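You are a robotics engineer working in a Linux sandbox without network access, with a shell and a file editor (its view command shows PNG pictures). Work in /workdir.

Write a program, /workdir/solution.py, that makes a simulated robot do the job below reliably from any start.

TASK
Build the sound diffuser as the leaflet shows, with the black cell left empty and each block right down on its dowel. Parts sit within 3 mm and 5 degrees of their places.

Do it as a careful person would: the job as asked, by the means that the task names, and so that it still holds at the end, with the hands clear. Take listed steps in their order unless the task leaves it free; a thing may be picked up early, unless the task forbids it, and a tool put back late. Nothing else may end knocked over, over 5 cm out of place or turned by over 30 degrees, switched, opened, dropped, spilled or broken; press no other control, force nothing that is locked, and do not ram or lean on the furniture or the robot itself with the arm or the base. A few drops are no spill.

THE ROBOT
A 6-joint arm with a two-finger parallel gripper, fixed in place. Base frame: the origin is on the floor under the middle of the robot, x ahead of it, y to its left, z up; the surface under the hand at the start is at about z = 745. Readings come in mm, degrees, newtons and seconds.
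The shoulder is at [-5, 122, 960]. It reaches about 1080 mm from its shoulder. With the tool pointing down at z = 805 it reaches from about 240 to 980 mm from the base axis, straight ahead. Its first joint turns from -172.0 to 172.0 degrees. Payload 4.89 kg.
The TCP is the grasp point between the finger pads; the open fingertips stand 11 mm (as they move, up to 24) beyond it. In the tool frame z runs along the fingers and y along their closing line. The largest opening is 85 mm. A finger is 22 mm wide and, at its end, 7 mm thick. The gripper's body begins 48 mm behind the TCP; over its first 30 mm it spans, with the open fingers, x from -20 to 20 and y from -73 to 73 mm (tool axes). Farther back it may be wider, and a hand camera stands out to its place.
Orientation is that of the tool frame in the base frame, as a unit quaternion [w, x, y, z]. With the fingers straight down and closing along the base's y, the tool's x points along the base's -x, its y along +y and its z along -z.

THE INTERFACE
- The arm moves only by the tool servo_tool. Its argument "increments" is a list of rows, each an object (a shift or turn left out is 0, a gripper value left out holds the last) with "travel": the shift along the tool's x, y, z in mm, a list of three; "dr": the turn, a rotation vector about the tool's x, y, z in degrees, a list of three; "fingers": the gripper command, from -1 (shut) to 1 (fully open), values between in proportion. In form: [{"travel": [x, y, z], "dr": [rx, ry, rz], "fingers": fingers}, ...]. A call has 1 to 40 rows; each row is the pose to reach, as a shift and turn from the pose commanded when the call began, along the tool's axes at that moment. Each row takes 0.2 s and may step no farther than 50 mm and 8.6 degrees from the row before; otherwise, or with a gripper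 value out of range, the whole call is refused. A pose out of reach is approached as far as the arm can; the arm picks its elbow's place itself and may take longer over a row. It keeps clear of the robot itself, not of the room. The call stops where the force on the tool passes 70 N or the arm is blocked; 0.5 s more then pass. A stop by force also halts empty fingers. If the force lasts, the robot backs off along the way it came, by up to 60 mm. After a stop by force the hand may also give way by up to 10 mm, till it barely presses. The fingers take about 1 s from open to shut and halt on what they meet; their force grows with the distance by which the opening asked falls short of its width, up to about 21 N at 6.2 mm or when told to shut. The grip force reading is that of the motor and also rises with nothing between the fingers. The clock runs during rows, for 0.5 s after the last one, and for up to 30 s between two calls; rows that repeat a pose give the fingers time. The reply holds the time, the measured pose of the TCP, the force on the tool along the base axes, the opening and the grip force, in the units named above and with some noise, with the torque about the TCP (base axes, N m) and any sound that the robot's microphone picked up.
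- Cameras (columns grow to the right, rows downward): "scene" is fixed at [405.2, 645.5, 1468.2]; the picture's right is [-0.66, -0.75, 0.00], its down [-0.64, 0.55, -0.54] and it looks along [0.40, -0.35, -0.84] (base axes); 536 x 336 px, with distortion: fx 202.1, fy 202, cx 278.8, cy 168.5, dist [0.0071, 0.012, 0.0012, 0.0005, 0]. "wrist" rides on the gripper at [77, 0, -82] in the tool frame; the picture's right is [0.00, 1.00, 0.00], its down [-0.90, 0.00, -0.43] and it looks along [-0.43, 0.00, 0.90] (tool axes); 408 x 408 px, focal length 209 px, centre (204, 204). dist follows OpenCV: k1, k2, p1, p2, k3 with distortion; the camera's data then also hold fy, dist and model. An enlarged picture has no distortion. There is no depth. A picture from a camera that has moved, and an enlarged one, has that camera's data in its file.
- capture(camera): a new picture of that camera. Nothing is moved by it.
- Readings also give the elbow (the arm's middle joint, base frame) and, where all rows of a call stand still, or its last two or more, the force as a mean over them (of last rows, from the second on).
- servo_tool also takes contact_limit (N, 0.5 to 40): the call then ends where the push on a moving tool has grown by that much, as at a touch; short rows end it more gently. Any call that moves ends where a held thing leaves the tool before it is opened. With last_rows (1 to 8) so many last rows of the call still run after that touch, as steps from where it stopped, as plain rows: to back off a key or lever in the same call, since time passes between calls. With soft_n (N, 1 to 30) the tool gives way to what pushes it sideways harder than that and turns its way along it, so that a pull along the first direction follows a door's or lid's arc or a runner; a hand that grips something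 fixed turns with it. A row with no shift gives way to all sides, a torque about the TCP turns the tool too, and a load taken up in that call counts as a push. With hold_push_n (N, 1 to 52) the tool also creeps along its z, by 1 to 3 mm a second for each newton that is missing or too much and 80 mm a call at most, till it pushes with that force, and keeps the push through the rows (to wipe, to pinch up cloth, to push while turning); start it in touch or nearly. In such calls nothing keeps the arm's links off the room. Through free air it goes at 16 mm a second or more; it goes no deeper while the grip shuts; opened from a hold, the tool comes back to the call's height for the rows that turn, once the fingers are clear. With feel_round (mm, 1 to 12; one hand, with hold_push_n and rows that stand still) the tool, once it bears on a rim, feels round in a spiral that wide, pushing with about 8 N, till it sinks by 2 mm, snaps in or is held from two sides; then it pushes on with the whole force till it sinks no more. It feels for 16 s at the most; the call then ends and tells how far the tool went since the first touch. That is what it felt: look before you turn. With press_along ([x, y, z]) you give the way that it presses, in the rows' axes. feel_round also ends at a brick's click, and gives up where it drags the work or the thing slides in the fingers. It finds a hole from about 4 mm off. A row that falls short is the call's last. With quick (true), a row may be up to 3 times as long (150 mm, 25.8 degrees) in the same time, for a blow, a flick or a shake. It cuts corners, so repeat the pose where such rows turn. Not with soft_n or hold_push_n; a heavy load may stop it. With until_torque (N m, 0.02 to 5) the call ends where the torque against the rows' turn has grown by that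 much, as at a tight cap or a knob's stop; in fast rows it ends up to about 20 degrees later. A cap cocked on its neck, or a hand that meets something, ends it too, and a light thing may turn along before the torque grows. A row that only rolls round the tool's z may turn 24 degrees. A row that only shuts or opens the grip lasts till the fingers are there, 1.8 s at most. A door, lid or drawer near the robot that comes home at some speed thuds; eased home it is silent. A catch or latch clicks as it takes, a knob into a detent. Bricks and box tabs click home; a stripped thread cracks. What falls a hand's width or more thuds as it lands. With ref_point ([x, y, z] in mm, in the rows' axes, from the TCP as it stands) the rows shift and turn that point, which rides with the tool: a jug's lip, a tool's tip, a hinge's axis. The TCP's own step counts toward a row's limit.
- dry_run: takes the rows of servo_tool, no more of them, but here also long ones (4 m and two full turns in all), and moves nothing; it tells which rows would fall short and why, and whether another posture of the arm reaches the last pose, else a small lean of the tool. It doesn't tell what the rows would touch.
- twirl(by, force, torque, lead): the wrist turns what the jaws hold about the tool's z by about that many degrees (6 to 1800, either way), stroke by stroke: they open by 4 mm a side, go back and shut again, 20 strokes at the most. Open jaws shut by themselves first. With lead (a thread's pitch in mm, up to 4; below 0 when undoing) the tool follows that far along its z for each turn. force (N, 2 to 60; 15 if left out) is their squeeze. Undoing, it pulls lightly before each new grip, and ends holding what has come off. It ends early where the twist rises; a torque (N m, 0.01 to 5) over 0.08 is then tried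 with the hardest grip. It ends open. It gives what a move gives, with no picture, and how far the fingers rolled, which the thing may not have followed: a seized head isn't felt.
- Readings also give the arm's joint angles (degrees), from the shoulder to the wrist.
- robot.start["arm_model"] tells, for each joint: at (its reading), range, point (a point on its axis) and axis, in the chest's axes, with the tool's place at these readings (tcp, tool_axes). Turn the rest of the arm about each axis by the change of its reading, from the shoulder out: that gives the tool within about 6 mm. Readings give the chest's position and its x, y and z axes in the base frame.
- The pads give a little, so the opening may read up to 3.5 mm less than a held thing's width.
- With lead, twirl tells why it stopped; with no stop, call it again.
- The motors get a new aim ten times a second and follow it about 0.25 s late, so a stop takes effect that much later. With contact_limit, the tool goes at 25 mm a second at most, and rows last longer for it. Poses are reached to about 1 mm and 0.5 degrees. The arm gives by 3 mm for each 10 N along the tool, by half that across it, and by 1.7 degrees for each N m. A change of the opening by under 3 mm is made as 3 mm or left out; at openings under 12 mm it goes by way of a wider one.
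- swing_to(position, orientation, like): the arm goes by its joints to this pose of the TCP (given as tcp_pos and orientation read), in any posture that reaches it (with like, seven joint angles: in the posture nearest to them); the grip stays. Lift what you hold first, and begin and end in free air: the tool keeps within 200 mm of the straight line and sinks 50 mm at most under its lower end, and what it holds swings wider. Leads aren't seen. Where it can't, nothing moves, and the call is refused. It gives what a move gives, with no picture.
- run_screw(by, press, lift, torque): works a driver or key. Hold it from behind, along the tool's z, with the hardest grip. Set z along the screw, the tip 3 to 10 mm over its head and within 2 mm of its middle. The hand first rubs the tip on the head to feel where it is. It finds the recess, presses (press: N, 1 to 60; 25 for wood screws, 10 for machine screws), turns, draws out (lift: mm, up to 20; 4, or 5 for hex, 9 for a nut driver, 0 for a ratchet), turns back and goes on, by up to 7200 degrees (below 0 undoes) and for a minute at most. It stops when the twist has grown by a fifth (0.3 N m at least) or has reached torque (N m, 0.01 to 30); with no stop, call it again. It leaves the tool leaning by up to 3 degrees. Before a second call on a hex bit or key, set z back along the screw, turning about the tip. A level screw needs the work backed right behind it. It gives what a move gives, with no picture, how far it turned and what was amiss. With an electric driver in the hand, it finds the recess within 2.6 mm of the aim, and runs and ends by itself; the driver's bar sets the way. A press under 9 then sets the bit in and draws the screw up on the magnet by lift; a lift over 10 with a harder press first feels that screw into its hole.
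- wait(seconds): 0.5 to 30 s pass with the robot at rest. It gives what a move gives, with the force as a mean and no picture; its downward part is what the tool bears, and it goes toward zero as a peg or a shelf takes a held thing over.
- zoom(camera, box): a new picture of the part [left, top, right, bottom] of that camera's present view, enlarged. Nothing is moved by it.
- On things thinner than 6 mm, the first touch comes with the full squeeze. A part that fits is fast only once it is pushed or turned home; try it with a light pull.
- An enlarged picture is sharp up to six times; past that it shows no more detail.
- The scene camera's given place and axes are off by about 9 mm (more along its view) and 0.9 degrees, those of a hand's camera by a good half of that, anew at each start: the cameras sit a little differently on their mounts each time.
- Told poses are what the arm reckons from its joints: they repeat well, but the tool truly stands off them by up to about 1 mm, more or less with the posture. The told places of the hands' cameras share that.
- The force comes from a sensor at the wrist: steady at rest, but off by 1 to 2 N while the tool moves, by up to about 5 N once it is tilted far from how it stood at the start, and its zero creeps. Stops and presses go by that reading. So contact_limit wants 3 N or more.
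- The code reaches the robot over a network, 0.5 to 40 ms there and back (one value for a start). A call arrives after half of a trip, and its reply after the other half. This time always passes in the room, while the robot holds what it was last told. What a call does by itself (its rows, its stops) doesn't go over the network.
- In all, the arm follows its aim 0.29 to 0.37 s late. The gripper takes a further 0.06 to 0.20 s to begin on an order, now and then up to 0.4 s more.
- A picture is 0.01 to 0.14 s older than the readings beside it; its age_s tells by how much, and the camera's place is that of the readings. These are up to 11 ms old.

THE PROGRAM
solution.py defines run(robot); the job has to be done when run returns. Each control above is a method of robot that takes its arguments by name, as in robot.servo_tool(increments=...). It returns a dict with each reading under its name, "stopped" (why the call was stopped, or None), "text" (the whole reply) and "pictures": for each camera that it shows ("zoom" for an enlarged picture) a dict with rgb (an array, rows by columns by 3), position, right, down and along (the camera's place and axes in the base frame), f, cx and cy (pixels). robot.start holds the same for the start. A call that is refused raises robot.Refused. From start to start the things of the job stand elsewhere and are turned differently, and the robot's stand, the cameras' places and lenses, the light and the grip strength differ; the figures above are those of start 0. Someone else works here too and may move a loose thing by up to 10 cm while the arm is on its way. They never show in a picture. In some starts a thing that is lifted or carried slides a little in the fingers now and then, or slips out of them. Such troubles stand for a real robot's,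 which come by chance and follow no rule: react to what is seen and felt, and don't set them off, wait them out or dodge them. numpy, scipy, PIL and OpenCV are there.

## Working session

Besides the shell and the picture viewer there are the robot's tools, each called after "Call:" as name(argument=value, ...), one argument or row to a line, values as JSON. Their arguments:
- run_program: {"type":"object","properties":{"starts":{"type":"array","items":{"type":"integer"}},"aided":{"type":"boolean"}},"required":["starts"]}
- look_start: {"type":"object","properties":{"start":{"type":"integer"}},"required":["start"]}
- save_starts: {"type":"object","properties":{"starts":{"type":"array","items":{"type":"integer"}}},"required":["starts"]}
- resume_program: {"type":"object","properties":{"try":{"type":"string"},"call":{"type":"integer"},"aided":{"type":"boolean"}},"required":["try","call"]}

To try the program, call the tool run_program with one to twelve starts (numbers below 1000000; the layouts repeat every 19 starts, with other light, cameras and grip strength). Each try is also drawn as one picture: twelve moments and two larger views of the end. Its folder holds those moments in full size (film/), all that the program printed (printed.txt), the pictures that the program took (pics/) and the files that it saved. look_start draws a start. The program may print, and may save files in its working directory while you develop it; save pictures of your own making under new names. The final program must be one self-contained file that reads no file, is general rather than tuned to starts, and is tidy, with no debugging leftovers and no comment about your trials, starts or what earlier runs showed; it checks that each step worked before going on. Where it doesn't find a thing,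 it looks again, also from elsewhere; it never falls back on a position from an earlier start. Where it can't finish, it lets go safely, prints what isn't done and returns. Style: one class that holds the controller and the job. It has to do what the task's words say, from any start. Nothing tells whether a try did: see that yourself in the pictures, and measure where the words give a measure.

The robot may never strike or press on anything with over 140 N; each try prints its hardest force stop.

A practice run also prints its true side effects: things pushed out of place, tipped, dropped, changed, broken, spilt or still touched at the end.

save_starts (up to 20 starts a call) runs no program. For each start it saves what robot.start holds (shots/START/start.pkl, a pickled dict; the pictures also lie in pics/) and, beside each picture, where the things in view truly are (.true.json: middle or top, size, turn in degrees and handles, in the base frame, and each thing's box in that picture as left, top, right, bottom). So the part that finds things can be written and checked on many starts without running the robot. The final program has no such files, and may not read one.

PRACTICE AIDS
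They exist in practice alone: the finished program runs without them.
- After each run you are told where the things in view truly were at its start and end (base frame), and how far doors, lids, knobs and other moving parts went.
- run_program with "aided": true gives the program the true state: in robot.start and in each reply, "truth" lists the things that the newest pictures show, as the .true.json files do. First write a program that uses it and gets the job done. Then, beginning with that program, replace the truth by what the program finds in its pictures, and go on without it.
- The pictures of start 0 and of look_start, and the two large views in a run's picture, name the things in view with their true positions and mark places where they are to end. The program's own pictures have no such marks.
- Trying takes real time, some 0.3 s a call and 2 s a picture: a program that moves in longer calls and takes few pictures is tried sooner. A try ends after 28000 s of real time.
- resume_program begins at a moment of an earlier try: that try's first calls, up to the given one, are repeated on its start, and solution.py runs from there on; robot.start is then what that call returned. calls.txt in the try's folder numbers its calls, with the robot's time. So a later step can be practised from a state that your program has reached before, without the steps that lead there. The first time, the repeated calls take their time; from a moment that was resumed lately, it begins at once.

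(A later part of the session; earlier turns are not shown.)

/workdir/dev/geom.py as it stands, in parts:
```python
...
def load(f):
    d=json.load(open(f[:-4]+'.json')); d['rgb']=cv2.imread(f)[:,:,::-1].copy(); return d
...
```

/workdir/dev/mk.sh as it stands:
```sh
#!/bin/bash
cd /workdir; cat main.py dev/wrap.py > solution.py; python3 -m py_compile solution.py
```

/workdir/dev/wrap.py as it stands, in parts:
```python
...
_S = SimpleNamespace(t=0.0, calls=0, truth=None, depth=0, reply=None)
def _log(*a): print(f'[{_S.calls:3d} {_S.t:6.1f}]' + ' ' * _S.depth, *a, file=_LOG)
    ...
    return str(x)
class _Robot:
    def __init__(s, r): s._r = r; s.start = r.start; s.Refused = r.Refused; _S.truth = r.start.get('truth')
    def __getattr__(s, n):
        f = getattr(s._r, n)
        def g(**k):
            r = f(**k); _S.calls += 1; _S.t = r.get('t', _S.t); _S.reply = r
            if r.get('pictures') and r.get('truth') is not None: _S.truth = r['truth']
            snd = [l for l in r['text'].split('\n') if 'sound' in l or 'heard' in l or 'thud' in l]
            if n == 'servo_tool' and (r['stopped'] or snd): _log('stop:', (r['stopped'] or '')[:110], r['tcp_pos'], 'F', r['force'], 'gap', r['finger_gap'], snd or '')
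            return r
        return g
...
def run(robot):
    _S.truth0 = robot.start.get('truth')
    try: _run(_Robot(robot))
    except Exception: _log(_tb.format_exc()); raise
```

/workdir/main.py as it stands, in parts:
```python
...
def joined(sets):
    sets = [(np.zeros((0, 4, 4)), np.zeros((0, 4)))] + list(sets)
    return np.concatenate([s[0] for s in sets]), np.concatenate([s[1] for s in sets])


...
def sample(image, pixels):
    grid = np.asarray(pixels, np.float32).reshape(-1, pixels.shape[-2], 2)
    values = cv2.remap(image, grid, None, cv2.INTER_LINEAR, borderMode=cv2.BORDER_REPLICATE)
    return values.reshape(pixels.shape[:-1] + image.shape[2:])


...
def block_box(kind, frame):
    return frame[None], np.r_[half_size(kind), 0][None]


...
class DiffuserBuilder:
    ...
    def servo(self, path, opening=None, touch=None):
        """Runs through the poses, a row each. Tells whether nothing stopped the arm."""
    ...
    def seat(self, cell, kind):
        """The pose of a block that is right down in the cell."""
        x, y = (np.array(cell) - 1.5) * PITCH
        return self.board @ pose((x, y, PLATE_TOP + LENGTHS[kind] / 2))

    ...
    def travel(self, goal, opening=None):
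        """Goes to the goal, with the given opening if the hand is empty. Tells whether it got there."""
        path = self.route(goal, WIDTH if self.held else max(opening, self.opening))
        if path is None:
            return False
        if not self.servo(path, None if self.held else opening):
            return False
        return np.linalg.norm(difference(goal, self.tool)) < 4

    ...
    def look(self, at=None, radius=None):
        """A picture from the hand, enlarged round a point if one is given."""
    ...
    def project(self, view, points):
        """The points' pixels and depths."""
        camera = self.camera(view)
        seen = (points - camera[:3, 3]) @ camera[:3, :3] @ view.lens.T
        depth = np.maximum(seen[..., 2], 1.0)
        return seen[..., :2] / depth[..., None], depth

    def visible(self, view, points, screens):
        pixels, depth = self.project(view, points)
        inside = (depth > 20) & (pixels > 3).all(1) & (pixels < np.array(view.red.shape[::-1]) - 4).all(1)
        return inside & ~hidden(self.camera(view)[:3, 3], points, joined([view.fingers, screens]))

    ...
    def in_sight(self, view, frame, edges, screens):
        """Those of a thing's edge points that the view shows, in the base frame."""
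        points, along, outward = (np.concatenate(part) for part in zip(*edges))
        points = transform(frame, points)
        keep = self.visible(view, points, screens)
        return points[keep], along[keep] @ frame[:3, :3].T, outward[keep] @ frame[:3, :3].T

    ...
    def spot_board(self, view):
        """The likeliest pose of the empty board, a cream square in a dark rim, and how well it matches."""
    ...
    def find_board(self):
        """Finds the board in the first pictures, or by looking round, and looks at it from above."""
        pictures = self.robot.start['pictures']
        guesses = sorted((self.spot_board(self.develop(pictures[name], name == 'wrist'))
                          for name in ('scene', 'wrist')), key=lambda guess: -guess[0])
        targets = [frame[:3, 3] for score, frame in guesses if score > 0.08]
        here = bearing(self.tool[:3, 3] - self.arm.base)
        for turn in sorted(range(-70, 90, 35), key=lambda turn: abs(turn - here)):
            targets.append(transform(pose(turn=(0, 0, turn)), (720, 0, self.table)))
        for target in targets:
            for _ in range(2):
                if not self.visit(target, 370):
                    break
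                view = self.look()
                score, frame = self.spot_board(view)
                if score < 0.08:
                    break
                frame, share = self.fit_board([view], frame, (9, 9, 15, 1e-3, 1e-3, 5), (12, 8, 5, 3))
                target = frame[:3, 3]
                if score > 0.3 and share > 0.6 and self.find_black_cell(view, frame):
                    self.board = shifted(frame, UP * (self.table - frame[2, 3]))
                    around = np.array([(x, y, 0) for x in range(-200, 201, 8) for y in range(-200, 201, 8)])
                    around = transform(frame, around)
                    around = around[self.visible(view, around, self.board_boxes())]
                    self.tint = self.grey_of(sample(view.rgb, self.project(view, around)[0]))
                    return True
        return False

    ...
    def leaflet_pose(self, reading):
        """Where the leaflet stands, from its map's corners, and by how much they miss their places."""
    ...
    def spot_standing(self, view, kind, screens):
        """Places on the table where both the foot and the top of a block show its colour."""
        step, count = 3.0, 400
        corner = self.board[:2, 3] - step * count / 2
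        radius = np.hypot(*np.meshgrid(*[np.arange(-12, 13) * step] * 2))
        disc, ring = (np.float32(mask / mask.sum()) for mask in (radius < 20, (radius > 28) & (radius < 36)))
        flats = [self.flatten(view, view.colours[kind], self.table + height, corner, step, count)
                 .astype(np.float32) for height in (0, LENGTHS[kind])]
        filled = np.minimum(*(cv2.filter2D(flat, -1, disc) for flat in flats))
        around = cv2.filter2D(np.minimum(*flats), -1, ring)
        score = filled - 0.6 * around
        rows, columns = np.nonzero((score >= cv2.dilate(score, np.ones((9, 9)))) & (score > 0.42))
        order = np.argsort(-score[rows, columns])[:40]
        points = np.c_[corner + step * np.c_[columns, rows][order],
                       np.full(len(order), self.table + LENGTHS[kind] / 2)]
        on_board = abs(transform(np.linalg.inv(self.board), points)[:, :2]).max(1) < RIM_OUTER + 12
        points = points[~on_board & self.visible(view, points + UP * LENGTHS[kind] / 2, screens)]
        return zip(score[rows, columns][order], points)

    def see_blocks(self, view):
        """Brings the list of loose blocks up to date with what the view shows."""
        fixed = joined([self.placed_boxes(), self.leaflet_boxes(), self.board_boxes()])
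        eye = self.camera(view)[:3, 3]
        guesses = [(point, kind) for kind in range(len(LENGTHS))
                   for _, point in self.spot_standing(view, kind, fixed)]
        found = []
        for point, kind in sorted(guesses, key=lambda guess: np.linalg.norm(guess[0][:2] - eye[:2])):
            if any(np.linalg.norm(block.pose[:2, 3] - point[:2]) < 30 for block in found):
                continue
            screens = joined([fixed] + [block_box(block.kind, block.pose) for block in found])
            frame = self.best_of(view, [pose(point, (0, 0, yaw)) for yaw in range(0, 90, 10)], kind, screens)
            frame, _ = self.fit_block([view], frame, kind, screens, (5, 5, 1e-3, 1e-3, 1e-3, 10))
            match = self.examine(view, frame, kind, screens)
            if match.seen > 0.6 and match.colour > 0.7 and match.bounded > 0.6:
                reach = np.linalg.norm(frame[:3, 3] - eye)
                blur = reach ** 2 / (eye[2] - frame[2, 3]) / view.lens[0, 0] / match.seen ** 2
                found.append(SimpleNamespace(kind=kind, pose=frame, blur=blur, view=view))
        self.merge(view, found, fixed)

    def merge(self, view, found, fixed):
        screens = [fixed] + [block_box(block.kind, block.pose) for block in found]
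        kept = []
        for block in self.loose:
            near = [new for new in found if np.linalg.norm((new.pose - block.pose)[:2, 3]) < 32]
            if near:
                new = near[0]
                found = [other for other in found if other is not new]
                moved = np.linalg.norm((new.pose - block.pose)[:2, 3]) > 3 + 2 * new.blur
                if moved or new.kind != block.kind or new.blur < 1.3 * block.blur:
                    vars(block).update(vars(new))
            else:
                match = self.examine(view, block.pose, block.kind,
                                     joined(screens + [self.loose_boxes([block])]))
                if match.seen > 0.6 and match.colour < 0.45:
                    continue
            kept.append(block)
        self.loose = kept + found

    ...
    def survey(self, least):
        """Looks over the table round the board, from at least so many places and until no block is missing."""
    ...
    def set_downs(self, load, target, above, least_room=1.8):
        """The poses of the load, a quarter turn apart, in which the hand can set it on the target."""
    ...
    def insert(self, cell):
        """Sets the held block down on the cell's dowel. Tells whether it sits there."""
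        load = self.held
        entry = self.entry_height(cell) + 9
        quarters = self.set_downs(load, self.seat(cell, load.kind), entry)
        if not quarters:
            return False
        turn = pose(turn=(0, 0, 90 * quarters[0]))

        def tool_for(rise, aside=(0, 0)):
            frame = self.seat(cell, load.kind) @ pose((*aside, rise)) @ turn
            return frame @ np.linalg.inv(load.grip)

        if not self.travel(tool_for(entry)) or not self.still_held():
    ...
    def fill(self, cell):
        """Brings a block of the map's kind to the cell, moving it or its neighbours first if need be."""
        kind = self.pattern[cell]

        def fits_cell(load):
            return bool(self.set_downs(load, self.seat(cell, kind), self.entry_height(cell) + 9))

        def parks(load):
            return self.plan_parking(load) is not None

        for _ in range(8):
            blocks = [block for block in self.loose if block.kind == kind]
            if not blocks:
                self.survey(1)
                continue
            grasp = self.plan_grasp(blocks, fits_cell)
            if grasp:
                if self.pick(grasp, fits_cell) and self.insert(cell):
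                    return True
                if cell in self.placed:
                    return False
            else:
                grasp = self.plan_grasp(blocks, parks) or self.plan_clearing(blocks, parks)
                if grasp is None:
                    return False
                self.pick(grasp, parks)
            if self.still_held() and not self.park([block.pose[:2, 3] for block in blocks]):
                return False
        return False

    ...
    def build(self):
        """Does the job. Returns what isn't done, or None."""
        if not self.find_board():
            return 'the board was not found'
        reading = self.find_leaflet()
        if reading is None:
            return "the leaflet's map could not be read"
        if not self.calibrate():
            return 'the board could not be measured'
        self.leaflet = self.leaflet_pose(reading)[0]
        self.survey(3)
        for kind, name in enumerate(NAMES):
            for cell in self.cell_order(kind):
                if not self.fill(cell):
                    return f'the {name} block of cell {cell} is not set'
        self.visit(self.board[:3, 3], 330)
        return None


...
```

View /workdir/runs/008_start1/film.png

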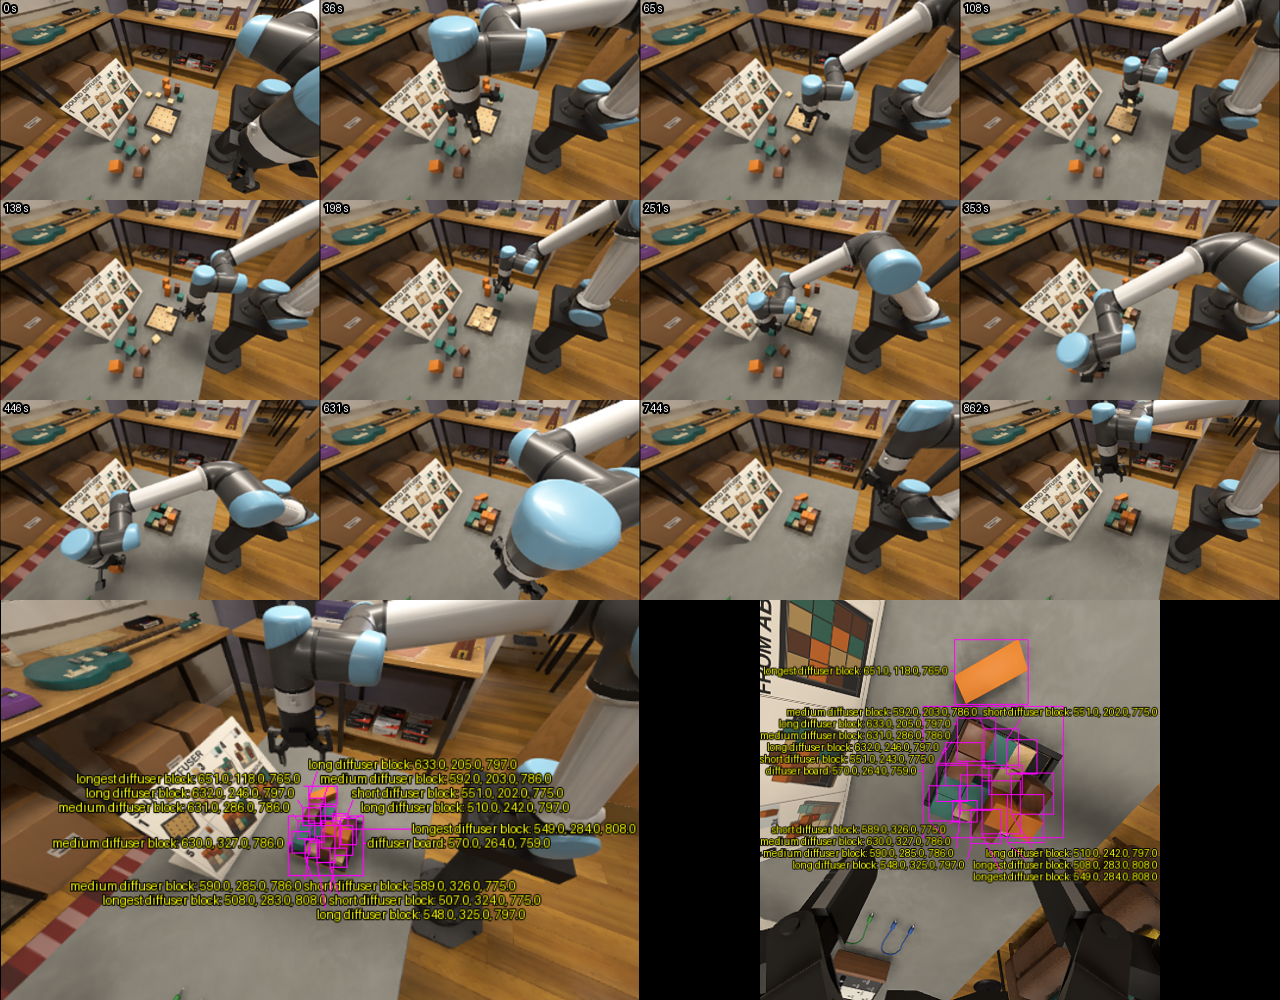

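```bash
cd /workdir; python3 - <<'E'
import re
s=open('main.py').read()
s=s.replace("""        if not self.servo(path, None if self.held else opening):
            return False
        return np""","""        if not self.servo(path + [goal] * 2, None if self.held else opening):
            return False
        return np""")
s=s.replace("""        quarters = self.set_downs(load, self.seat(cell, load.kind), entry)
        if not quarters:""","""        quarters = self.set_downs(load, self.seat(cell, load.kind), entry, 0.6)
        if not quarters:""")
s=s.replace("""            if match.seen > 0.6 and match.colour > 0.7 and match.bounded > 0.6:
""","""            if (match.seen > 0.6 and match.colour > 0.7 and match.bounded > 0.6
                    and self.on_table(view, frame, kind, screens)):
""")
s=s.replace("""    def merge(self, view""","""    def on_table(self, view, frame, kind, screens):
        \"\"\"Whether the view shows the table's grey round the block's foot.\"\"\"
        angles = np.radians(np.arange(0, 360, 10))
        ring = np.c_[frame[:2, 3] + 42 * np.c_[np.cos(angles), np.sin(angles)], np.full(36, self.table)]
        ring = ring[self.visible(view, ring, joined([screens, block_box(kind, frame)]))]
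        return len(ring) > 3 and sample(view.neutral, self.project(view, ring)[0]).mean() > 0.4

    def merge(self, view""")
s=s.replace("return zip(score[rows, columns][order], points)","return points").replace("for _, point in self.spot_standing","for point in self.spot_standing")
s=s.replace("""                self.survey(1)
                continue
""","""                if not self.survey(1):
                    return False
                continue
""")
s=s.replace("""        self.leaflet = self.leaflet_pose(reading)[0]
        self.survey(3)""","""        self.leaflet = self.leaflet_pose(reading)[0]
        self.survey(3)""")
s=s.replace("""                view = self.look()
                score, frame = self.spot_board(view)
""","""                view = self.look()
                self.mount = np.linalg.inv(self.tool) @ view.told
                score, frame = self.spot_board(view)
""")
open('main.py','w').write(s)
w=open('dev/wrap.py').read()
w=w.replace("""            if r.get('pictures') and r.get('truth') is not None: _S.truth = r['truth']
""","""            if r.get('pictures') and r.get('truth') is not None: _S.truth = r['truth']; _watch(r['truth'])
""")
w=w.replace("class _Robot:","""_S.known = []
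def _watch(truth, first=False):
    for t in truth or []:
        if 'diffuser' not in t['name']: continue
        c = np.array(t['centre'])
        if not any(n == t['name'] and np.linalg.norm(c - o) < 2.5 for n, o in _S.known):
            _S.known.append((t['name'], c))
            if not first: _log('TRUTH new', t['name'], c, 'yaw', t['yaw'], 'tilt', t['tilt'])
class _Robot:""")
w=w.replace("_S.truth0 = robot.start.get('truth')","_S.truth0 = robot.start.get('truth'); _watch(_S.truth0, True)")
open('dev/wrap.py','w').write(w)
E
dev/mk.sh; nproc; python3 -c "
import json;d=json.load(open('shots/1/pics/000_scene.true.json'));print(json.dumps(d)[:900])"
```

```text
2
{"time_s": 0.0, "things": [{"name": "diffuser board", "centre": [571.0, 265.0, 759.0], "size": [189.0, 189.0, 29.0], "yaw": 1.0, "tilt": 0, "foot_top_z": [745.0, 774.0], "box": [240, 173, 304, 231]}, {"name": "short diffuser block", "centre": [553.0, 408.0, 760.0], "size": [40.0, 40.0, 30.0], "yaw": 65.0, "tilt": 0, "foot_top_z": [745.0, 775.0], "box": [254, 225, 270, 244]}, {"name": "short diffuser block", "centre": [577.0, 119.0, 760.0], "size": [40.0, 40.0, 30.0], "yaw": -87.0, "tilt": 0, "foot_top_z": [745.0, 775.0], "box": [280, 164, 292, 177]}, {"name": "medium diffuser block", "centre": [704.0, 424.0, 771.0], "size": [40.0, 40.0, 52.0], "yaw": -73.0, "tilt": 0, "foot_top_z": [745.0, 797.0], "box": [213, 212, 230, 229]}, {"name": "short diffuser block", "centre": [684.0, 100.0, 760.0], "size": [40.0, 40.0, 30.0], "yaw": -90.0, "tilt": 0, "foot_top_z": [745.0, 775.0], "box": [259, 1
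```

Call:
run_program(
  starts=[0,2,3,5,14,16],
  aided=true,
)

```text
start 0: the program ran to its end; ended at 444 s after 216 calls; force stops 0; side effects: none; picture: runs/009_start0/film.png
truly, at the start (base frame, mm): diffuser board middle [808.0, 323.0, 759.0], turned -98.0 degrees; short diffuser block middle [628.0, 333.0, 760.0], turned -103.0 degrees; short diffuser block middle [683.0, 143.0, 760.0], turned -95.0 degrees; medium diffuser block middle [732.0, 471.0, 771.0], turned -85.0 degrees; short diffuser block middle [779.0, 154.0, 760.0], turned -96.0 degrees; long diffuser block middle [885.0, 474.0, 782.0], turned -86.0 degrees; short diffuser block middle [869.0, 163.0, 760.0], turned -155.0 degrees; long diffuser block middle [612.0, 527.0, 782.0], turned -71.0 degrees; medium diffuser block middle [658.0, 77.0, 771.0], turned 25.0 degrees; medium diffuser block middle [728.0, 576.0, 771.0], turned -88.0 degrees; longest diffuser block middle [759.0, 40.0, 793.0], turned -125.0 degrees; medium diffuser block middle [857.0, 549.0, 771.0], turned -71.0 degrees; longest diffuser block middle [912.0, 76.0, 793.0], turned -104.0 degrees; long diffuser block middle [584.0, 619.0, 782.0], turned -32.0 degrees; long diffuser block middle [781.0, -42.0, 782.0], turned -84.0 degrees; longest diffuser block middle [753.0, 676.0, 793.0], turned -131.0 degrees
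truly, at the end (base frame, mm): diffuser board middle [809.0, 323.0, 759.0], turned -98.0 degrees; short diffuser block middle [791.0, 347.0, 775.0], turned -98.0 degrees; short diffuser block middle [878.0, 376.0, 775.0], turned -98.0 degrees; medium diffuser block middle [821.0, 260.0, 786.0], turned -8.0 degrees; short diffuser block middle [867.0, 295.0, 775.0], turned -98.0 degrees; long diffuser block middle [797.0, 387.0, 797.0], turned -98.0 degrees; short diffuser block middle [751.0, 352.0, 775.0], turned -98.0 degrees; long diffuser block middle [872.0, 335.0, 797.0], turned -98.0 degrees; medium diffuser block middle [827.0, 300.0, 786.0], turned 82.0 degrees; medium diffuser block middle [862.0, 254.0, 786.0], turned -98.0 degrees; longest diffuser block middle [832.0, 340.0, 808.0], turned -7.0 degrees; medium diffuser block middle [746.0, 311.0, 786.0], turned -8.0 degrees; longest diffuser block middle [786.0, 305.0, 808.0], turned 172.0 degrees; long diffuser block middle [781.0, 265.0, 797.0], turned -98.0 degrees; long diffuser block middle [740.0, 270.0, 797.0], turned -98.0 degrees; longest diffuser block middle [837.0, 381.0, 808.0], turned -98.0 degrees
The diffuser is built.

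start 2: the program ran to its end; ended at 467 s after 225 calls; force stops 0; side effects: none; picture: runs/009_start2/film.png
truly, at the start (base frame, mm): diffuser board middle [759.0, 258.0, 759.0], turned -84.0 degrees; short diffuser block middle [490.0, 259.0, 760.0], turned -169.0 degrees; short diffuser block middle [613.0, 181.0, 760.0], turned -78.0 degrees; medium diffuser block middle [659.0, 409.0, 771.0], turned -115.0 degrees; short diffuser block middle [749.0, 115.0, 760.0], turned -83.0 degrees; long diffuser block middle [847.0, 419.0, 782.0], turned -68.0 degrees; short diffuser block middle [853.0, 117.0, 760.0], turned -90.0 degrees; long diffuser block middle [587.0, 461.0, 782.0], turned -119.0 degrees; medium diffuser block middle [591.0, 13.0, 771.0], turned -94.0 degrees; medium diffuser block middle [776.0, 404.0, 771.0], turned -16.0 degrees; longest diffuser block middle [719.0, 52.0, 793.0], turned -104.0 degrees; medium diffuser block middle [857.0, 511.0, 771.0], turned -101.0 degrees; longest diffuser block middle [839.0, 23.0, 793.0], turned -57.0 degrees; long diffuser block middle [711.0, 610.0, 782.0], turned 166.0 degrees; long diffuser block middle [563.0, 115.0, 782.0], turned 73.0 degrees; longest diffuser block middle [536.0, 634.0, 793.0], turned 179.0 degrees
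truly, at the end (base frame, mm): diffuser board middle [759.0, 258.0, 759.0], turned -84.0 degrees; short diffuser block middle [736.0, 276.0, 775.0], turned -173.0 degrees; short diffuser block middle [696.0, 271.0, 775.0], turned -84.0 degrees; medium diffuser block middle [782.0, 240.0, 786.0], turned 97.0 degrees; short diffuser block middle [822.0, 244.0, 775.0], turned 6.0 degrees; long diffuser block middle [704.0, 190.0, 797.0], turned 6.0 degrees; short diffuser block middle [813.0, 326.0, 775.0], turned -83.0 degrees; long diffuser block middle [817.0, 285.0, 797.0], turned -84.0 degrees; medium diffuser block middle [700.0, 231.0, 786.0], turned -83.0 degrees; medium diffuser block middle [785.0, 199.0, 786.0], turned -84.0 degrees; longest diffuser block middle [776.0, 280.0, 808.0], turned 7.0 degrees; medium diffuser block middle [827.0, 204.0, 786.0], turned 7.0 degrees; longest diffuser block middle [839.0, 23.0, 793.0], turned -57.0 degrees; long diffuser block middle [745.0, 195.0, 797.0], turned 96.0 degrees; long diffuser block middle [731.0, 316.0, 797.0], turned 97.0 degrees; longest diffuser block middle [741.0, 235.0, 808.0], turned 96.0 degrees
Not done: the longest block of cell (2, 3) is not set.

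start 3: the program ran to its end; ended at 573 s after 285 calls; force stops 0; side effects: none; picture: runs/009_start3/film.png
truly, at the start (base frame, mm): diffuser board middle [740.0, 263.0, 759.0], turned 84.0 degrees; short diffuser block middle [692.0, 508.0, 760.0], turned -98.0 degrees; short diffuser block middle [552.0, 151.0, 760.0], turned -122.0 degrees; medium diffuser block middle [697.0, 420.0, 771.0], turned -59.0 degrees; short diffuser block middle [682.0, 97.0, 760.0], turned -98.0 degrees; long diffuser block middle [787.0, 426.0, 782.0], turned -114.0 degrees; short diffuser block middle [748.0, 76.0, 760.0], turned -110.0 degrees; long diffuser block middle [561.0, 364.0, 782.0], turned -85.0 degrees; medium diffuser block middle [445.0, 98.0, 771.0], turned 121.0 degrees; medium diffuser block middle [599.0, 493.0, 771.0], turned -105.0 degrees; longest diffuser block middle [679.0, 26.0, 793.0], turned 24.0 degrees; medium diffuser block middle [890.0, 493.0, 771.0], turned -119.0 degrees; longest diffuser block middle [827.0, 35.0, 793.0], turned -87.0 degrees; long diffuser block middle [582.0, 585.0, 782.0], turned -98.0 degrees; long diffuser block middle [556.0, -104.0, 782.0], turned 166.0 degrees; longest diffuser block middle [821.0, 637.0, 793.0], turned 162.0 degrees
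truly, at the end (base frame, mm): diffuser board middle [741.0, 263.0, 759.0], turned 84.0 degrees; short diffuser block middle [673.0, 208.0, 775.0], turned -96.0 degrees; short diffuser block middle [800.0, 235.0, 775.0], turned -96.0 degrees; medium diffuser block middle [728.0, 326.0, 786.0], turned -6.0 degrees; short diffuser block middle [759.0, 240.0, 775.0], turned 175.0 degrees; long diffuser block middle [677.0, 250.0, 797.0], turned -96.0 degrees; short diffuser block middle [682.0, 290.0, 775.0], turned -96.0 degrees; long diffuser block middle [768.0, 322.0, 797.0], turned -6.0 degrees; medium diffuser block middle [804.0, 276.0, 786.0], turned 174.0 degrees; medium diffuser block middle [723.0, 285.0, 786.0], turned 174.0 degrees; longest diffuser block middle [763.0, 281.0, 808.0], turned 84.0 degrees; medium diffuser block middle [687.0, 331.0, 786.0], turned -96.0 degrees; longest diffuser block middle [714.0, 204.0, 808.0], turned -6.0 degrees; long diffuser block middle [754.0, 199.0, 797.0], turned -96.0 degrees; long diffuser block middle [809.0, 317.0, 797.0], turned 174.0 degrees; longest diffuser block middle [718.0, 244.0, 808.0], turned 174.0 degrees
The diffuser is built.

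start 5: the program ran to its end; ended at 293 s after 153 calls; force stops 0; side effects: none; picture: runs/009_start5/film.png
truly, at the start (base frame, mm): diffuser board middle [758.0, -118.0, 759.0], turned -166.0 degrees; short diffuser block middle [860.0, -274.0, 760.0], turned 66.0 degrees; short diffuser block middle [845.0, 61.0, 760.0], turned 102.0 degrees; medium diffuser block middle [703.0, -279.0, 771.0], turned 75.0 degrees; short diffuser block middle [717.0, 56.0, 760.0], turned 90.0 degrees; long diffuser block middle [635.0, -271.0, 782.0], turned 91.0 degrees; short diffuser block middle [634.0, 54.0, 760.0], turned 91.0 degrees; long diffuser block middle [848.0, -353.0, 782.0], turned 119.0 degrees; medium diffuser block middle [1005.0, 85.0, 771.0], turned 6.0 degrees; medium diffuser block middle [771.0, -313.0, 771.0], turned 91.0 degrees; longest diffuser block middle [755.0, 120.0, 793.0], turned 72.0 degrees; medium diffuser block middle [700.0, -376.0, 771.0], turned 90.0 degrees; longest diffuser block middle [666.0, 151.0, 793.0], turned -55.0 degrees; long diffuser block middle [891.0, -441.0, 782.0], turned 120.0 degrees; long diffuser block middle [738.0, 205.0, 782.0], turned -138.0 degrees; longest diffuser block middle [596.0, -375.0, 793.0], turned -78.0 degrees
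truly, at the end (base frame, mm): diffuser board middle [758.0, -118.0, 759.0], turned -166.0 degrees; short diffuser block middle [832.0, -164.0, 775.0], turned 103.0 degrees; short diffuser block middle [752.0, -183.0, 775.0], turned 13.0 degrees; medium diffuser block middle [743.0, -143.0, 786.0], turned 103.0 degrees; short diffuser block middle [764.0, -54.0, 775.0], turned 103.0 degrees; long diffuser block middle [635.0, -271.0, 782.0], turned 91.0 degrees; short diffuser block middle [773.0, -94.0, 775.0], turned 103.0 degrees; long diffuser block middle [848.0, -353.0, 782.0], turned 119.0 degrees; medium diffuser block middle [1005.0, 85.0, 771.0], turned 6.0 degrees; medium diffuser block middle [712.0, -192.0, 786.0], turned 14.0 degrees; longest diffuser block middle [755.0, 120.0, 793.0], turned 72.0 degrees; medium diffuser block middle [703.0, -153.0, 786.0], turned -167.0 degrees; longest diffuser block middle [666.0, 151.0, 793.0], turned -55.0 degrees; long diffuser block middle [891.0, -441.0, 782.0], turned 120.0 degrees; long diffuser block middle [738.0, 205.0, 782.0], turned -138.0 degrees; longest diffuser block middle [596.0, -375.0, 793.0], turned -78.0 degrees
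Not done: the medium block of cell (1, 3) is not set.

start 14: the program ran to its end; ended at 321 s after 157 calls; force stops 0; side effects: none; picture: runs/009_start14/film.png
truly, at the start (base frame, mm): diffuser board middle [669.0, 318.0, 759.0], turned -80.0 degrees; short diffuser block middle [566.0, 503.0, 760.0], turned -165.0 degrees; short diffuser block middle [611.0, 157.0, 760.0], turned 74.0 degrees; medium diffuser block middle [714.0, 464.0, 771.0], turned -91.0 degrees; short diffuser block middle [820.0, 244.0, 760.0], turned -81.0 degrees; long diffuser block middle [791.0, 481.0, 782.0], turned -89.0 degrees; short diffuser block middle [847.0, 157.0, 760.0], turned -81.0 degrees; long diffuser block middle [603.0, 564.0, 782.0], turned -97.0 degrees; medium diffuser block middle [505.0, 47.0, 771.0], turned 134.0 degrees; medium diffuser block middle [726.0, 592.0, 771.0], turned -125.0 degrees; longest diffuser block middle [677.0, 56.0, 793.0], turned -88.0 degrees; medium diffuser block middle [922.0, 522.0, 771.0], turned -104.0 degrees; longest diffuser block middle [777.0, 91.0, 793.0], turned -68.0 degrees; long diffuser block middle [618.0, 665.0, 782.0], turned -116.0 degrees; long diffuser block middle [670.0, -26.0, 782.0], turned 6.0 degrees; longest diffuser block middle [843.0, 644.0, 793.0], turned 110.0 degrees
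truly, at the end (base frame, mm): diffuser board middle [669.0, 318.0, 759.0], turned -80.0 degrees; short diffuser block middle [718.0, 389.0, 775.0], turned -170.0 degrees; short diffuser block middle [604.0, 327.0, 775.0], turned 10.0 degrees; medium diffuser block middle [700.0, 262.0, 786.0], turned -170.0 degrees; short diffuser block middle [733.0, 309.0, 775.0], turned -80.0 degrees; long diffuser block middle [776.0, 175.0, 782.0], turned -76.0 degrees; short diffuser block middle [645.0, 334.0, 775.0], turned -79.0 degrees; long diffuser block middle [603.0, 564.0, 782.0], turned -97.0 degrees; medium diffuser block middle [612.0, 286.0, 786.0], turned -170.0 degrees; medium diffuser block middle [693.0, 302.0, 786.0], turned 100.0 degrees; longest diffuser block middle [677.0, 56.0, 793.0], turned -88.0 degrees; medium diffuser block middle [922.0, 522.0, 771.0], turned -104.0 degrees; longest diffuser block middle [777.0, 91.0, 793.0], turned -68.0 degrees; long diffuser block middle [618.0, 665.0, 782.0], turned -116.0 degrees; long diffuser block middle [670.0, -26.0, 782.0], turned 6.0 degrees; longest diffuser block middle [487.0, 651.0, 793.0], turned 147.0 degrees
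Not done: the medium block of cell (3, 0) is not set.

start 16: the program ran to its end; ended at 399 s after 196 calls; force stops 0; side effects: none; picture: runs/009_start16/film.png
truly, at the start (base frame, mm): diffuser board middle [603.0, 414.0, 759.0], turned 134.0 degrees; short diffuser block middle [722.0, 582.0, 760.0], turned -85.0 degrees; short diffuser block middle [650.0, 562.0, 760.0], turned 139.0 degrees; medium diffuser block middle [780.0, 359.0, 771.0], turned 121.0 degrees; short diffuser block middle [590.0, 601.0, 760.0], turned 117.0 degrees; long diffuser block middle [676.0, 271.0, 782.0], turned 161.0 degrees; short diffuser block middle [435.0, 450.0, 760.0], turned 134.0 degrees; long diffuser block middle [860.0, 345.0, 782.0], turned 123.0 degrees; medium diffuser block middle [652.0, 694.0, 771.0], turned 100.0 degrees; medium diffuser block middle [730.0, 314.0, 771.0], turned 148.0 degrees; longest diffuser block middle [439.0, 586.0, 793.0], turned 164.0 degrees; medium diffuser block middle [690.0, 181.0, 771.0], turned 141.0 degrees; longest diffuser block middle [368.0, 547.0, 793.0], turned 44.0 degrees; long diffuser block middle [913.0, 219.0, 782.0], turned 53.0 degrees; long diffuser block middle [489.0, 804.0, 782.0], turned 9.0 degrees; longest diffuser block middle [774.0, 166.0, 793.0], turned 130.0 degrees
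truly, at the end (base frame, mm): diffuser board middle [604.0, 414.0, 759.0], turned 134.0 degrees; short diffuser block middle [545.0, 386.0, 775.0], turned -46.0 degrees; short diffuser block middle [633.0, 414.0, 775.0], turned 134.0 degrees; medium diffuser block middle [516.0, 416.0, 786.0], turned 44.0 degrees; short diffuser block middle [602.0, 327.0, 775.0], turned 134.0 degrees; long diffuser block middle [605.0, 501.0, 797.0], turned -136.0 degrees; short diffuser block middle [662.0, 442.0, 775.0], turned -136.0 degrees; long diffuser block middle [574.0, 357.0, 797.0], turned 134.0 degrees; medium diffuser block middle [633.0, 471.0, 786.0], turned 133.0 degrees; medium diffuser block middle [574.0, 414.0, 786.0], turned -136.0 degrees; longest diffuser block middle [439.0, 586.0, 793.0], turned 164.0 degrees; medium diffuser block middle [546.0, 444.0, 786.0], turned -136.0 degrees; longest diffuser block middle [368.0, 547.0, 793.0], turned 44.0 degrees; long diffuser block middle [661.0, 384.0, 797.0], turned 44.0 degrees; long diffuser block middle [576.0, 472.0, 797.0], turned -46.0 degrees; leaflet middle [411.0, 241.0, 878.0], turned 135.0 degrees
Not done: the long block of cell (2, 3) is not set.
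```

```bash
cd /workdir; for s in 0 2 3 5 14 16; do echo "== $s"; grep -E "calibrate \(|left the tool|thud|park \(|(pick|insert|fill|travel|check_seat|check_grip|check_board) \(.*-> False|plan_clearing" runs/009_start$s/log.txt | sed -e 's/; the commanded pose is now the measured one//' | cut -c1-170 | head -24; done
```

```text
== 0
[ 21   34.2] calibrate () -> True mount [-1.77 -2.37 -5.21 -0.18 -0.68  0.35] board (809.3,322.8,745.4 yaw 82.3 tilt 0.0) black (3, 3) cpu 0.5
[ 29   53.8]  pick (grasp[k0 at (343.3,461.1,760.4 yaw 87.0 tilt 0.0) tool (343.3,461.1,775.9 yaw 177.0 tilt 180.0) open 60.0 cost -31],fits_cell) -> False  cpu 0.3
== 2
[ 21   34.7] calibrate () -> True mount [-1.95 -4.75  4.54  0.24 -0.2  -0.45] board (759.2,257.3,745.8 yaw 6.2 tilt 0.0) black (0, 3) cpu 0.6
[ 29   53.5]  pick (grasp[k0 at (490.6,259.4,760.8 yaw 10.2 tilt 0.0) tool (490.6,259.4,776.3 yaw -169.8 tilt 180.0) open 60.0 cost -31],fits_cell) -> False  cpu 0.1
[203  414.5]  pick (grasp[k3 at (838.0,22.3,793.8 yaw 34.4 tilt 0.0) tool (838.0,22.3,844.8 yaw -145.6 tilt 180.0) open 60.0 cost -29],fits_cell) -> False  cpu 0.2
[225  466.6] fill ((2,3)) -> False  cpu 5.3
== 3
[ 21   34.1] calibrate () -> True mount [-5.08  1.07  6.98 -0.07  0.27 -0.84] board (739.8,262.8,745.2 yaw 84.1 tilt 0.0) black (0, 0) cpu 0.6
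[134  260.3]  park (([888.85 492.74])) -> True  cpu 0.1
[172  339.7]  pick (grasp[k2 at (559.1,364.3,782.2 yaw 5.0 tilt 0.0) tool (559.1,364.3,809.7 yaw -85.0 tilt 180.0) open 60.0 cost -34],fits_cell) -> False  cpu 0.1
[179  360.4]   check_grip () -> False change [ 0.64  0.28  0.7   0.05  3.11 -0.  ] true long d=[ 0.88  0.16 -8.72] dyaw=0.2 tilt=1 cpu 0.0
[199  388.7]  insert ((3,0)) -> False  cpu 0.3
[201  395.0]   check_grip () -> False change [-0.04  0.17  0.77 -0.02  1.76  0.  ] true long d=[ 1.47  0.56 -8.53] dyaw=0.1 tilt=4 cpu 0.0
[205  400.3]  park (([ 555.83 -103.96],[615.86 292.63])) -> True  cpu 0.1
[252  502.0]  park (([820.7  637.47])) -> True  cpu 0.1
== 5
[ 23   36.9] calibrate () -> True mount [-1.25  1.23 -4.38  0.62  0.34  0.12] board (757.7,-117.8,744.7 yaw 13.5 tilt 0.0) black (3, 3) cpu 0.5
[ 97  184.3]  pick (grasp[k1 at (699.6,-375.3,770.7 yaw -0.6 tilt 0.0) tool (699.6,-375.3,787.2 yaw -0.6 tilt 180.0) open 60.0 cost -35],fits_cell) -> False  cpu 0.2
[125  245.3]  pick (grasp[k1 at (1004.6,85.5,770.7 yaw 5.3 tilt 0.0) tool (1001.2,84.6,788.9 yaw -174.7 tilt 170.0) open 60.0 cost -27],fits_cell) -> False  cpu 0.3
[129  252.2]  pick (grasp[k1 at (1004.3,85.4,770.7 yaw 5.3 tilt 0.0) tool (1002.5,85.3,788.9 yaw -174.7 tilt 170.0) open 60.0 cost -27],fits_cell) -> False  cpu 0.3
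[133  259.2]  pick (grasp[k1 at (1004.4,85.3,770.7 yaw 5.3 tilt 0.0) tool (1002.1,85.2,788.9 yaw -174.7 tilt 170.0) open 60.0 cost -27],fits_cell) -> False  cpu 0.3
[137  266.4]  pick (grasp[k1 at (1004.4,85.7,770.7 yaw 5.3 tilt 0.0) tool (1002.3,85.1,788.9 yaw -174.7 tilt 170.0) open 60.0 cost -27],fits_cell) -> False  cpu 0.4
[141  272.6]  pick (grasp[k1 at (1004.5,85.6,770.7 yaw 5.4 tilt 0.0) tool (1002.2,85.5,788.9 yaw -174.7 tilt 170.0) open 60.0 cost -27],fits_cell) -> False  cpu 0.3
[145  279.2]  pick (grasp[k1 at (1004.1,85.3,770.7 yaw 5.3 tilt 0.0) tool (1002.4,85.4,788.9 yaw -174.6 tilt 170.0) open 60.0 cost -27],fits_cell) -> False  cpu 0.4
[149  286.1]  pick (grasp[k1 at (1004.4,85.4,770.7 yaw 5.5 tilt 0.0) tool (1002.0,85.1,788.9 yaw -174.7 tilt 170.0) open 60.0 cost -27],fits_cell) -> False  cpu 0.3
[153  293.1]  pick (grasp[k1 at (1004.3,85.5,770.7 yaw 5.4 tilt 0.0) tool (1002.2,85.2,788.9 yaw -174.5 tilt 170.0) open 60.0 cost -27],fits_cell) -> False  cpu 0.4
[153  293.1] fill ((1,3)) -> False  cpu 3.9
== 14
[ 21   34.2] calibrate () -> True mount [ 3.11  1.21  3.62 -0.32 -0.53 -0.22] board (669.8,319.0,745.8 yaw 10.2 tilt 0.0) black (0, 3) cpu 0.6
[ 45   94.8]  pick (grasp[k0 at (294.9,870.3,760.8 yaw -0.9 tilt 0.0) tool (294.9,870.3,776.3 yaw -90.9 tilt 180.0) open 60.0 cost -30],fits_cell) -> False  cpu 0.3
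[133  269.7]  plan_clearing (({kind=1,pose=(923.3,522.7,771.8 yaw 76.2 tilt 0.0),blur=2.67}),parks) -> grasp[k2 at (791.8,481.3,782.8 yaw 0.9 tilt 0.0) tool (791.8,481.3,
[144  293.5]  park (([923.74 522.03])) -> True  cpu 0.1
[144  293.5]  plan_clearing (({kind=1,pose=(923.7,522.0,771.8 yaw 75.4 tilt 0.0),blur=1.63}),parks) -> grasp[k3 at (845.2,645.1,793.8 yaw 31.1 tilt 0.0) tool (839.9,641.9
[157  321.4]  park (([922.36 522.29])) -> True  cpu 0.1
[157  321.4]  plan_clearing (({kind=1,pose=(922.4,522.3,771.8 yaw 76.0 tilt 0.0),blur=2.36}),parks) -> None  cpu 0.0
[157  321.4] fill ((3,0)) -> False  cpu 4.2
== 16
[ 23   37.2] calibrate () -> True mount [ -4.79  -2.61 -17.75  -0.36  -0.35   0.44] board (603.9,413.6,744.2 yaw 43.7 tilt 0.0) black (3, 0) cpu 0.5
[ 52   99.7]   stop: stopped in row 8: the held thing left the tool [650.0, 561.3, 881.3] F [0.2, 0.0, -0.3] gap 9.2 
[ 52   99.7]  pick (grasp[k0 at (650.4,561.2,759.2 yaw 48.9 tilt 0.0) tool (649.8,560.5,774.7 yaw -130.0 tilt 180.0) open 60.0 cost -31],fits_cell) -> False  cpu 0.3
[196  399.1]   check_seat ((2,3)) -> False true long d=[0.22 0.04 0.74] dyaw=0.3 tilt=0 cpu 0.0
[196  399.1]  insert ((2,3)) -> False  cpu 0.2
[196  399.1] fill ((2,3)) -> False  cpu 0.9
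```

```bash
cd /workdir; grep -n -B8 -A3 "pick.*False" runs/009_start2/log.txt | cut -c1-210 | head -40; echo; grep -h TRUTH runs/009_start*/log.txt | awk '{print}' | grep -E " 7(60|71|82|93|65)\.\]" | cut -c1-120
```

```text
40-      k3 (721.5,50.7,793.8 yaw -8.4 tilt 0.0) blur 1.9 true longest d=[-2.48  1.31 -0.8 ] dyaw=-5.6 tilt=0
41-      k0 (853.8,115.4,760.8 yaw 0.7 tilt 0.0) blur 2.6 true short d=[-0.77  1.58 -0.8 ] dyaw=-0.7 tilt=0
42-      k3 (839.0,21.0,793.8 yaw 35.2 tilt 0.0) blur 3.5 true longest d=[-0.01  2.05 -0.8 ] dyaw=-2.2 tilt=0
43-      k0 (1132.8,590.2,760.8 yaw 81.9 tilt 0.0) blur 16.8 true medium d=[-275.84  -79.24   10.2 ] dyaw=-2.9 tilt=0 cpu 1.6
44-[ 27   47.8]  plan_grasp (({kind=0,pose=(749.8,114.9,760.8 yaw 7.1 tilt 0.0),blur=2.17},{kind=0,pose=(490.6,259.4,760.8 yaw 10.2 tilt 0.0),blur=1.97},{kind=0,pose=(614.0,179.9,760.8 yaw 12.5 tilt 0.0),blur=2
45-[ 29   53.5]    TRUTH new short diffuser block [441. 224. 760.] yaw -164.0 tilt 0
46-[ 29   53.5]   look () -> view mount drift [ 0.22  0.15  0.01 -0.01  0.08 -0.1 ] cpu 0.0
47-[ 29   53.5]   see_blocks (view) -> None n=16 (was 16) fresh 1 cpu 0.1
48:[ 29   53.5]  pick (grasp[k0 at (490.6,259.4,760.8 yaw 10.2 tilt 0.0) tool (490.6,259.4,776.3 yaw -169.8 tilt 180.0) open 60.0 cost -31],fits_cell) -> False  cpu 0.1
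49-[ 29   53.5]  plan_grasp (({kind=0,pose=(749.8,114.9,760.8 yaw 7.1 tilt 0.0),blur=2.17},{kind=0,pose=(614.0,179.9,760.8 yaw 12.5 tilt 0.0),blur=2.23},{kind=0,pose=(853.8,115.4,760.8 yaw 0.7 tilt 0.0),blur=2.
50-[ 31   58.2]   look () -> view mount drift [ 0.19 -0.05 -0.53 -0.06  0.11 -0.  ] cpu 0.0
51-[ 31   58.2]   see_blocks (view) -> None n=16 (was 16) fresh 2 cpu 0.1
--
312-[201  411.1]    look () -> view mount drift [-0.32 -0.42 -0.1  -0.02  0.14 -0.06] cpu 0.0
313-[201  411.1]   check_seat ((2,2)) -> True true longest d=[-1.53  0.37 -0.82] dyaw=0.8 tilt=0 cpu 0.0
314-[201  411.1]      last fit (776.7,279.2,808.8 yaw 7.2 tilt 0.0) share 1.00
315-[201  411.1]  insert ((2,2)) -> True  cpu 0.3
316-[201  411.1] fill ((2,2)) -> True  cpu 0.7
317-[201  411.1]  plan_grasp (({kind=3,pose=(838.0,22.3,793.8 yaw 34.4 tilt 0.0),blur=0.91}),fits_cell) -> grasp[k3 at (838.0,22.3,793.8 yaw 34.4 tilt 0.0) tool (838.0,22.3,844.8 yaw -145.6 tilt 180.0) open 60.
318-[203  414.5]   look () -> view mount drift [ 0.15  0.04 -0.2  -0.01  0.13 -0.08] cpu 0.0
319-[203  414.5]   see_blocks (view) -> None n=2 (was 2) fresh 0 cpu 0.1
320:[203  414.5]  pick (grasp[k3 at (838.0,22.3,793.8 yaw 34.4 tilt 0.0) tool (838.0,22.3,844.8 yaw -145.6 tilt 180.0) open 60.0 cost -29],fits_cell) -> False  cpu 0.2
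321-[205  419.5]   look () -> view mount drift [ 0.    0.3   0.09 -0.06  0.06  0.06] cpu 0.0
322-[205  419.5]   see_blocks (view) -> None n=1 (was 1) fresh 0 cpu 0.3
323-[207  423.0]   look () -> view mount drift [ 0.01 -0.18 -0.36 -0.07  0.14 -0.  ] cpu 0.0

[146  299.4]    TRUTH new long diffuser block [776. 175. 782.] yaw -76.0 tilt 0
[ 54  103.5]    TRUTH new short diffuser block [655. 577. 760.] yaw 129.0 tilt 0
[ 29   53.5]    TRUTH new short diffuser block [441. 224. 760.] yaw -164.0 tilt 0
[136  263.9]    TRUTH new medium diffuser block [577. 239. 771.] yaw -155.0 tilt 0
[172  339.7]    TRUTH new long diffuser block [616. 292. 782.] yaw -83.0 tilt 0
[207  402.1]    TRUTH new long diffuser block [657. 597. 782.] yaw 135.0 tilt 0
[254  504.4]    TRUTH new longest diffuser block [654. 594. 793.] yaw 135.0 tilt 0
[ 97  184.3]    TRUTH new medium diffuser block [ 754. -374.  771.] yaw 94.0 tilt 0
```

```bash
cd /workdir; grep -h "drift" runs/009_start3/log.txt | sed -e 's/.*drift//' | head -30 | tr -d '\n' | cut -c1-1500; echo; sed -n '/^\[172/,/^\[205/p' runs/009_start3/log.txt | grep -v -E "look|plan_grasp" | cut -c1-200
```

```text
 [-0.31  0.6   0.08 -0.01 -0.04 -0.04] cpu 0.0 [ 0.21 -0.29 -0.04 -0.06 -0.1   0.02] cpu 0.0 [ 0.21 -0.29 -0.04 -0.07 -0.1   0.02] cpu 0.0 [-0.34  0.55  0.15  0.15 -0.01  0.07] cpu 0.0 [-0.1   0.55 -0.52  0.06 -0.05  0.12] cpu 0.0 [ 0.19  0.17 -0.01  0.   -0.08  0.06] cpu 0.0 [ 0.36 -0.15 -0.4   0.01  0.02  0.07] cpu 0.0 [ 0.39 -0.38 -0.02  0.03 -0.08  0.05] cpu 0.0 [ 0.12 -0.2  -0.08 -0.11 -0.02 -0.  ] cpu 0.0 [-0.2  -0.3  -0.23  0.06  0.04  0.08] cpu 0.0 [-0.27 -0.02  0.09  0.16 -0.04  0.01] cpu 0.0 [-0.29  0.09 -0.17 -0.03  0.03  0.04] cpu 0.0 [ 0.62  0.04 -0.14 -0.01 -0.09  0.11] cpu 0.0 [ 0.45 -0.14 -0.05  0.05  0.02  0.06] cpu 0.0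 [ 0.36 -0.38 -0.36 -0.03  0.06 -0.01] cpu 0.0 [-0.   -0.45 -0.06  0.04 -0.06  0.02] cpu 0.0 [-0.02 -0.36 -0.24 -0.05  0.04  0.1 ] cpu 0.0 [-0.02 -0.36 -0.24 -0.05  0.04  0.1 ] cpu 0.0 [ 0.38 -0.09  0.01 -0.04 -0.05  0.11] cpu 0.0 [ 0.14 -0.27  0.01  0.09 -0.    0.09] cpu 0.0 [ 0.06 -0.39 -0.4  -0.02  0.03  0.12] cpu 0.0 [ 0.06 -0.39 -0.4  -0.02  0.03  0.12] cpu 0.0 [ 0.17 -0.13 -0.35 -0.03  0.08  0.09] cpu 0.0 [ 0.13  0.19 -0.16 -0.06 -0.07  0.05] cpu 0.0 [ 0.12 -0.17 -0.12  0.05 -0.05  0.06] cpu 0.0 [ 0.12 -0.17 -0.12  0.05 -0.05  0.06] cpu 0.0 [ 0.03 -0.37 -0.17  0.04  0.05  0.05] cpu 0.0 [ 0.37 -0.67 -0.13 -0.06 -0.09  0.05] cpu 0.0 [ 0.05 -0.33 -0.18  0.03  0.07  0.09] cpu 0.0 [ 0.19 -0.32 -0.29 -0.04  0.03  0.  ] cpu 0.0

[172  339.7]    TRUTH new long diffuser block [616. 292. 782.] yaw -83.0 tilt 0
[172  339.7]   see_blocks (view) -> None n=5 (was 5) fresh 1 cpu 0.1
[172  339.7]  pick (grasp[k2 at (559.1,364.3,782.2 yaw 5.0 tilt 0.0) tool (559.1,364.3,809.7 yaw -85.0 tilt 180.0) open 60.0 cost -34],fits_cell) -> False  cpu 0.1
[174  345.6]   see_blocks (view) -> None n=5 (was 5) fresh 1 cpu 0.2
[177  354.2]  pick (grasp[k2 at (555.8,-104.0,782.2 yaw 76.3 tilt 0.0) tool (560.6,-105.9,809.7 yaw -100.9 tilt 180.0) open 60.0 cost -37],fits_cell) -> True  cpu 0.4
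[179  360.4]     TRUTH new long diffuser block [808. 317. 848.] yaw 174.0 tilt 1
[179  360.4]   check_grip () -> False change [ 0.64  0.28  0.7   0.05  3.11 -0.  ] true long d=[ 0.88  0.16 -8.72] dyaw=0.2 tilt=1 cpu 0.0
[179  360.4]      last fit (807.1,316.8,856.7 yaw 83.8 tilt 3.3) share 0.43
[180  360.4]   check_board () -> True change [ 0.97 -0.4  -0.    0.1 ] cpu 0.0
[180  360.4]      last fit (740.4,262.7,745.3 yaw 84.3 tilt 0.0) share 1.00
[181  364.7]   stop: stopped in row 19: the force on the tool changed by as much as was asked; the commanded pose now lies on the r [808.6, 316.6, 848.7] F [0.5, -0.1, 0.5] gap 40.0 
[183  367.4]   stop: stopped in row 6: the force on the tool changed by as much as was asked; the commanded pose now lies on the ro [808.2, 318.0, 848.7] F [0.3, 0.1, 0.3] gap 40.0 
[185  370.2]   stop: stopped in row 6: the force on the tool changed by as much as was asked; the commanded pose now lies on the ro [808.4, 316.2, 848.5] F [0.0, 0.4, 0.5] gap 40.0 
[187  372.8]   stop: stopped in row 5: the force on the tool changed by as much as was asked; the commanded pose now lies on the ro [807.5, 317.2, 848.6] F [0.0, 0.3, 0.1] gap 40.0 
[189  375.6]   stop: stopped in row 6: the force on the tool changed by as much as was asked; the commanded pose now lies on the ro [808.9, 317.3, 848.7] F [0.3, 0.2, 0.0] gap 40.0 
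[191  378.2]   stop: stopped in row 5: the force on the tool changed by as much as was asked; the commanded pose now lies on the ro [807.7, 318.3, 848.9] F [0.1, 0.3, 0.5] gap 40.0 
[193  380.9]   stop: stopped in row 5: the force on the tool changed by as much as was asked; the commanded pose now lies on the ro [808.3, 316.4, 848.2] F [0.0, 0.1, 0.2] gap 40.0 
[195  383.6]   stop: stopped in row 5: the force on the tool changed by as much as was asked; the commanded pose now lies on the ro [809.6, 317.8, 848.6] F [0.4, -0.1, 0.4] gap 40.0 
[197  386.3]   stop: stopped in row 6: the force on the tool changed by as much as was asked; the commanded pose now lies on the ro [807.2, 316.4, 848.4] F [0.2, -0.1, 0.4] gap 40.0 
[199  388.7]  insert ((3,0)) -> False  cpu 0.3
[201  395.0]     TRUTH new long diffuser block [656. 595. 794.] yaw 135.0 tilt 4
[201  395.0]   check_grip () -> False change [-0.04  0.17  0.77 -0.02  1.76  0.  ] true long d=[ 1.47  0.56 -8.53] dyaw=0.1 tilt=4 cpu 0.0
[201  395.0]      last fit (654.5,594.4,802.5 yaw 44.9 tilt 1.7) share 0.41
[203  397.6]   stop: stopped in row 4: the force on the tool changed by as much as was asked; the commanded pose now lies on the ro [653.2, 592.1, 820.8] F [-0.1, 0.4, 0.4] gap 40.0 
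[205  400.3]  park (([ 555.83 -103.96],[615.86 292.63])) -> True  cpu 0.1
```

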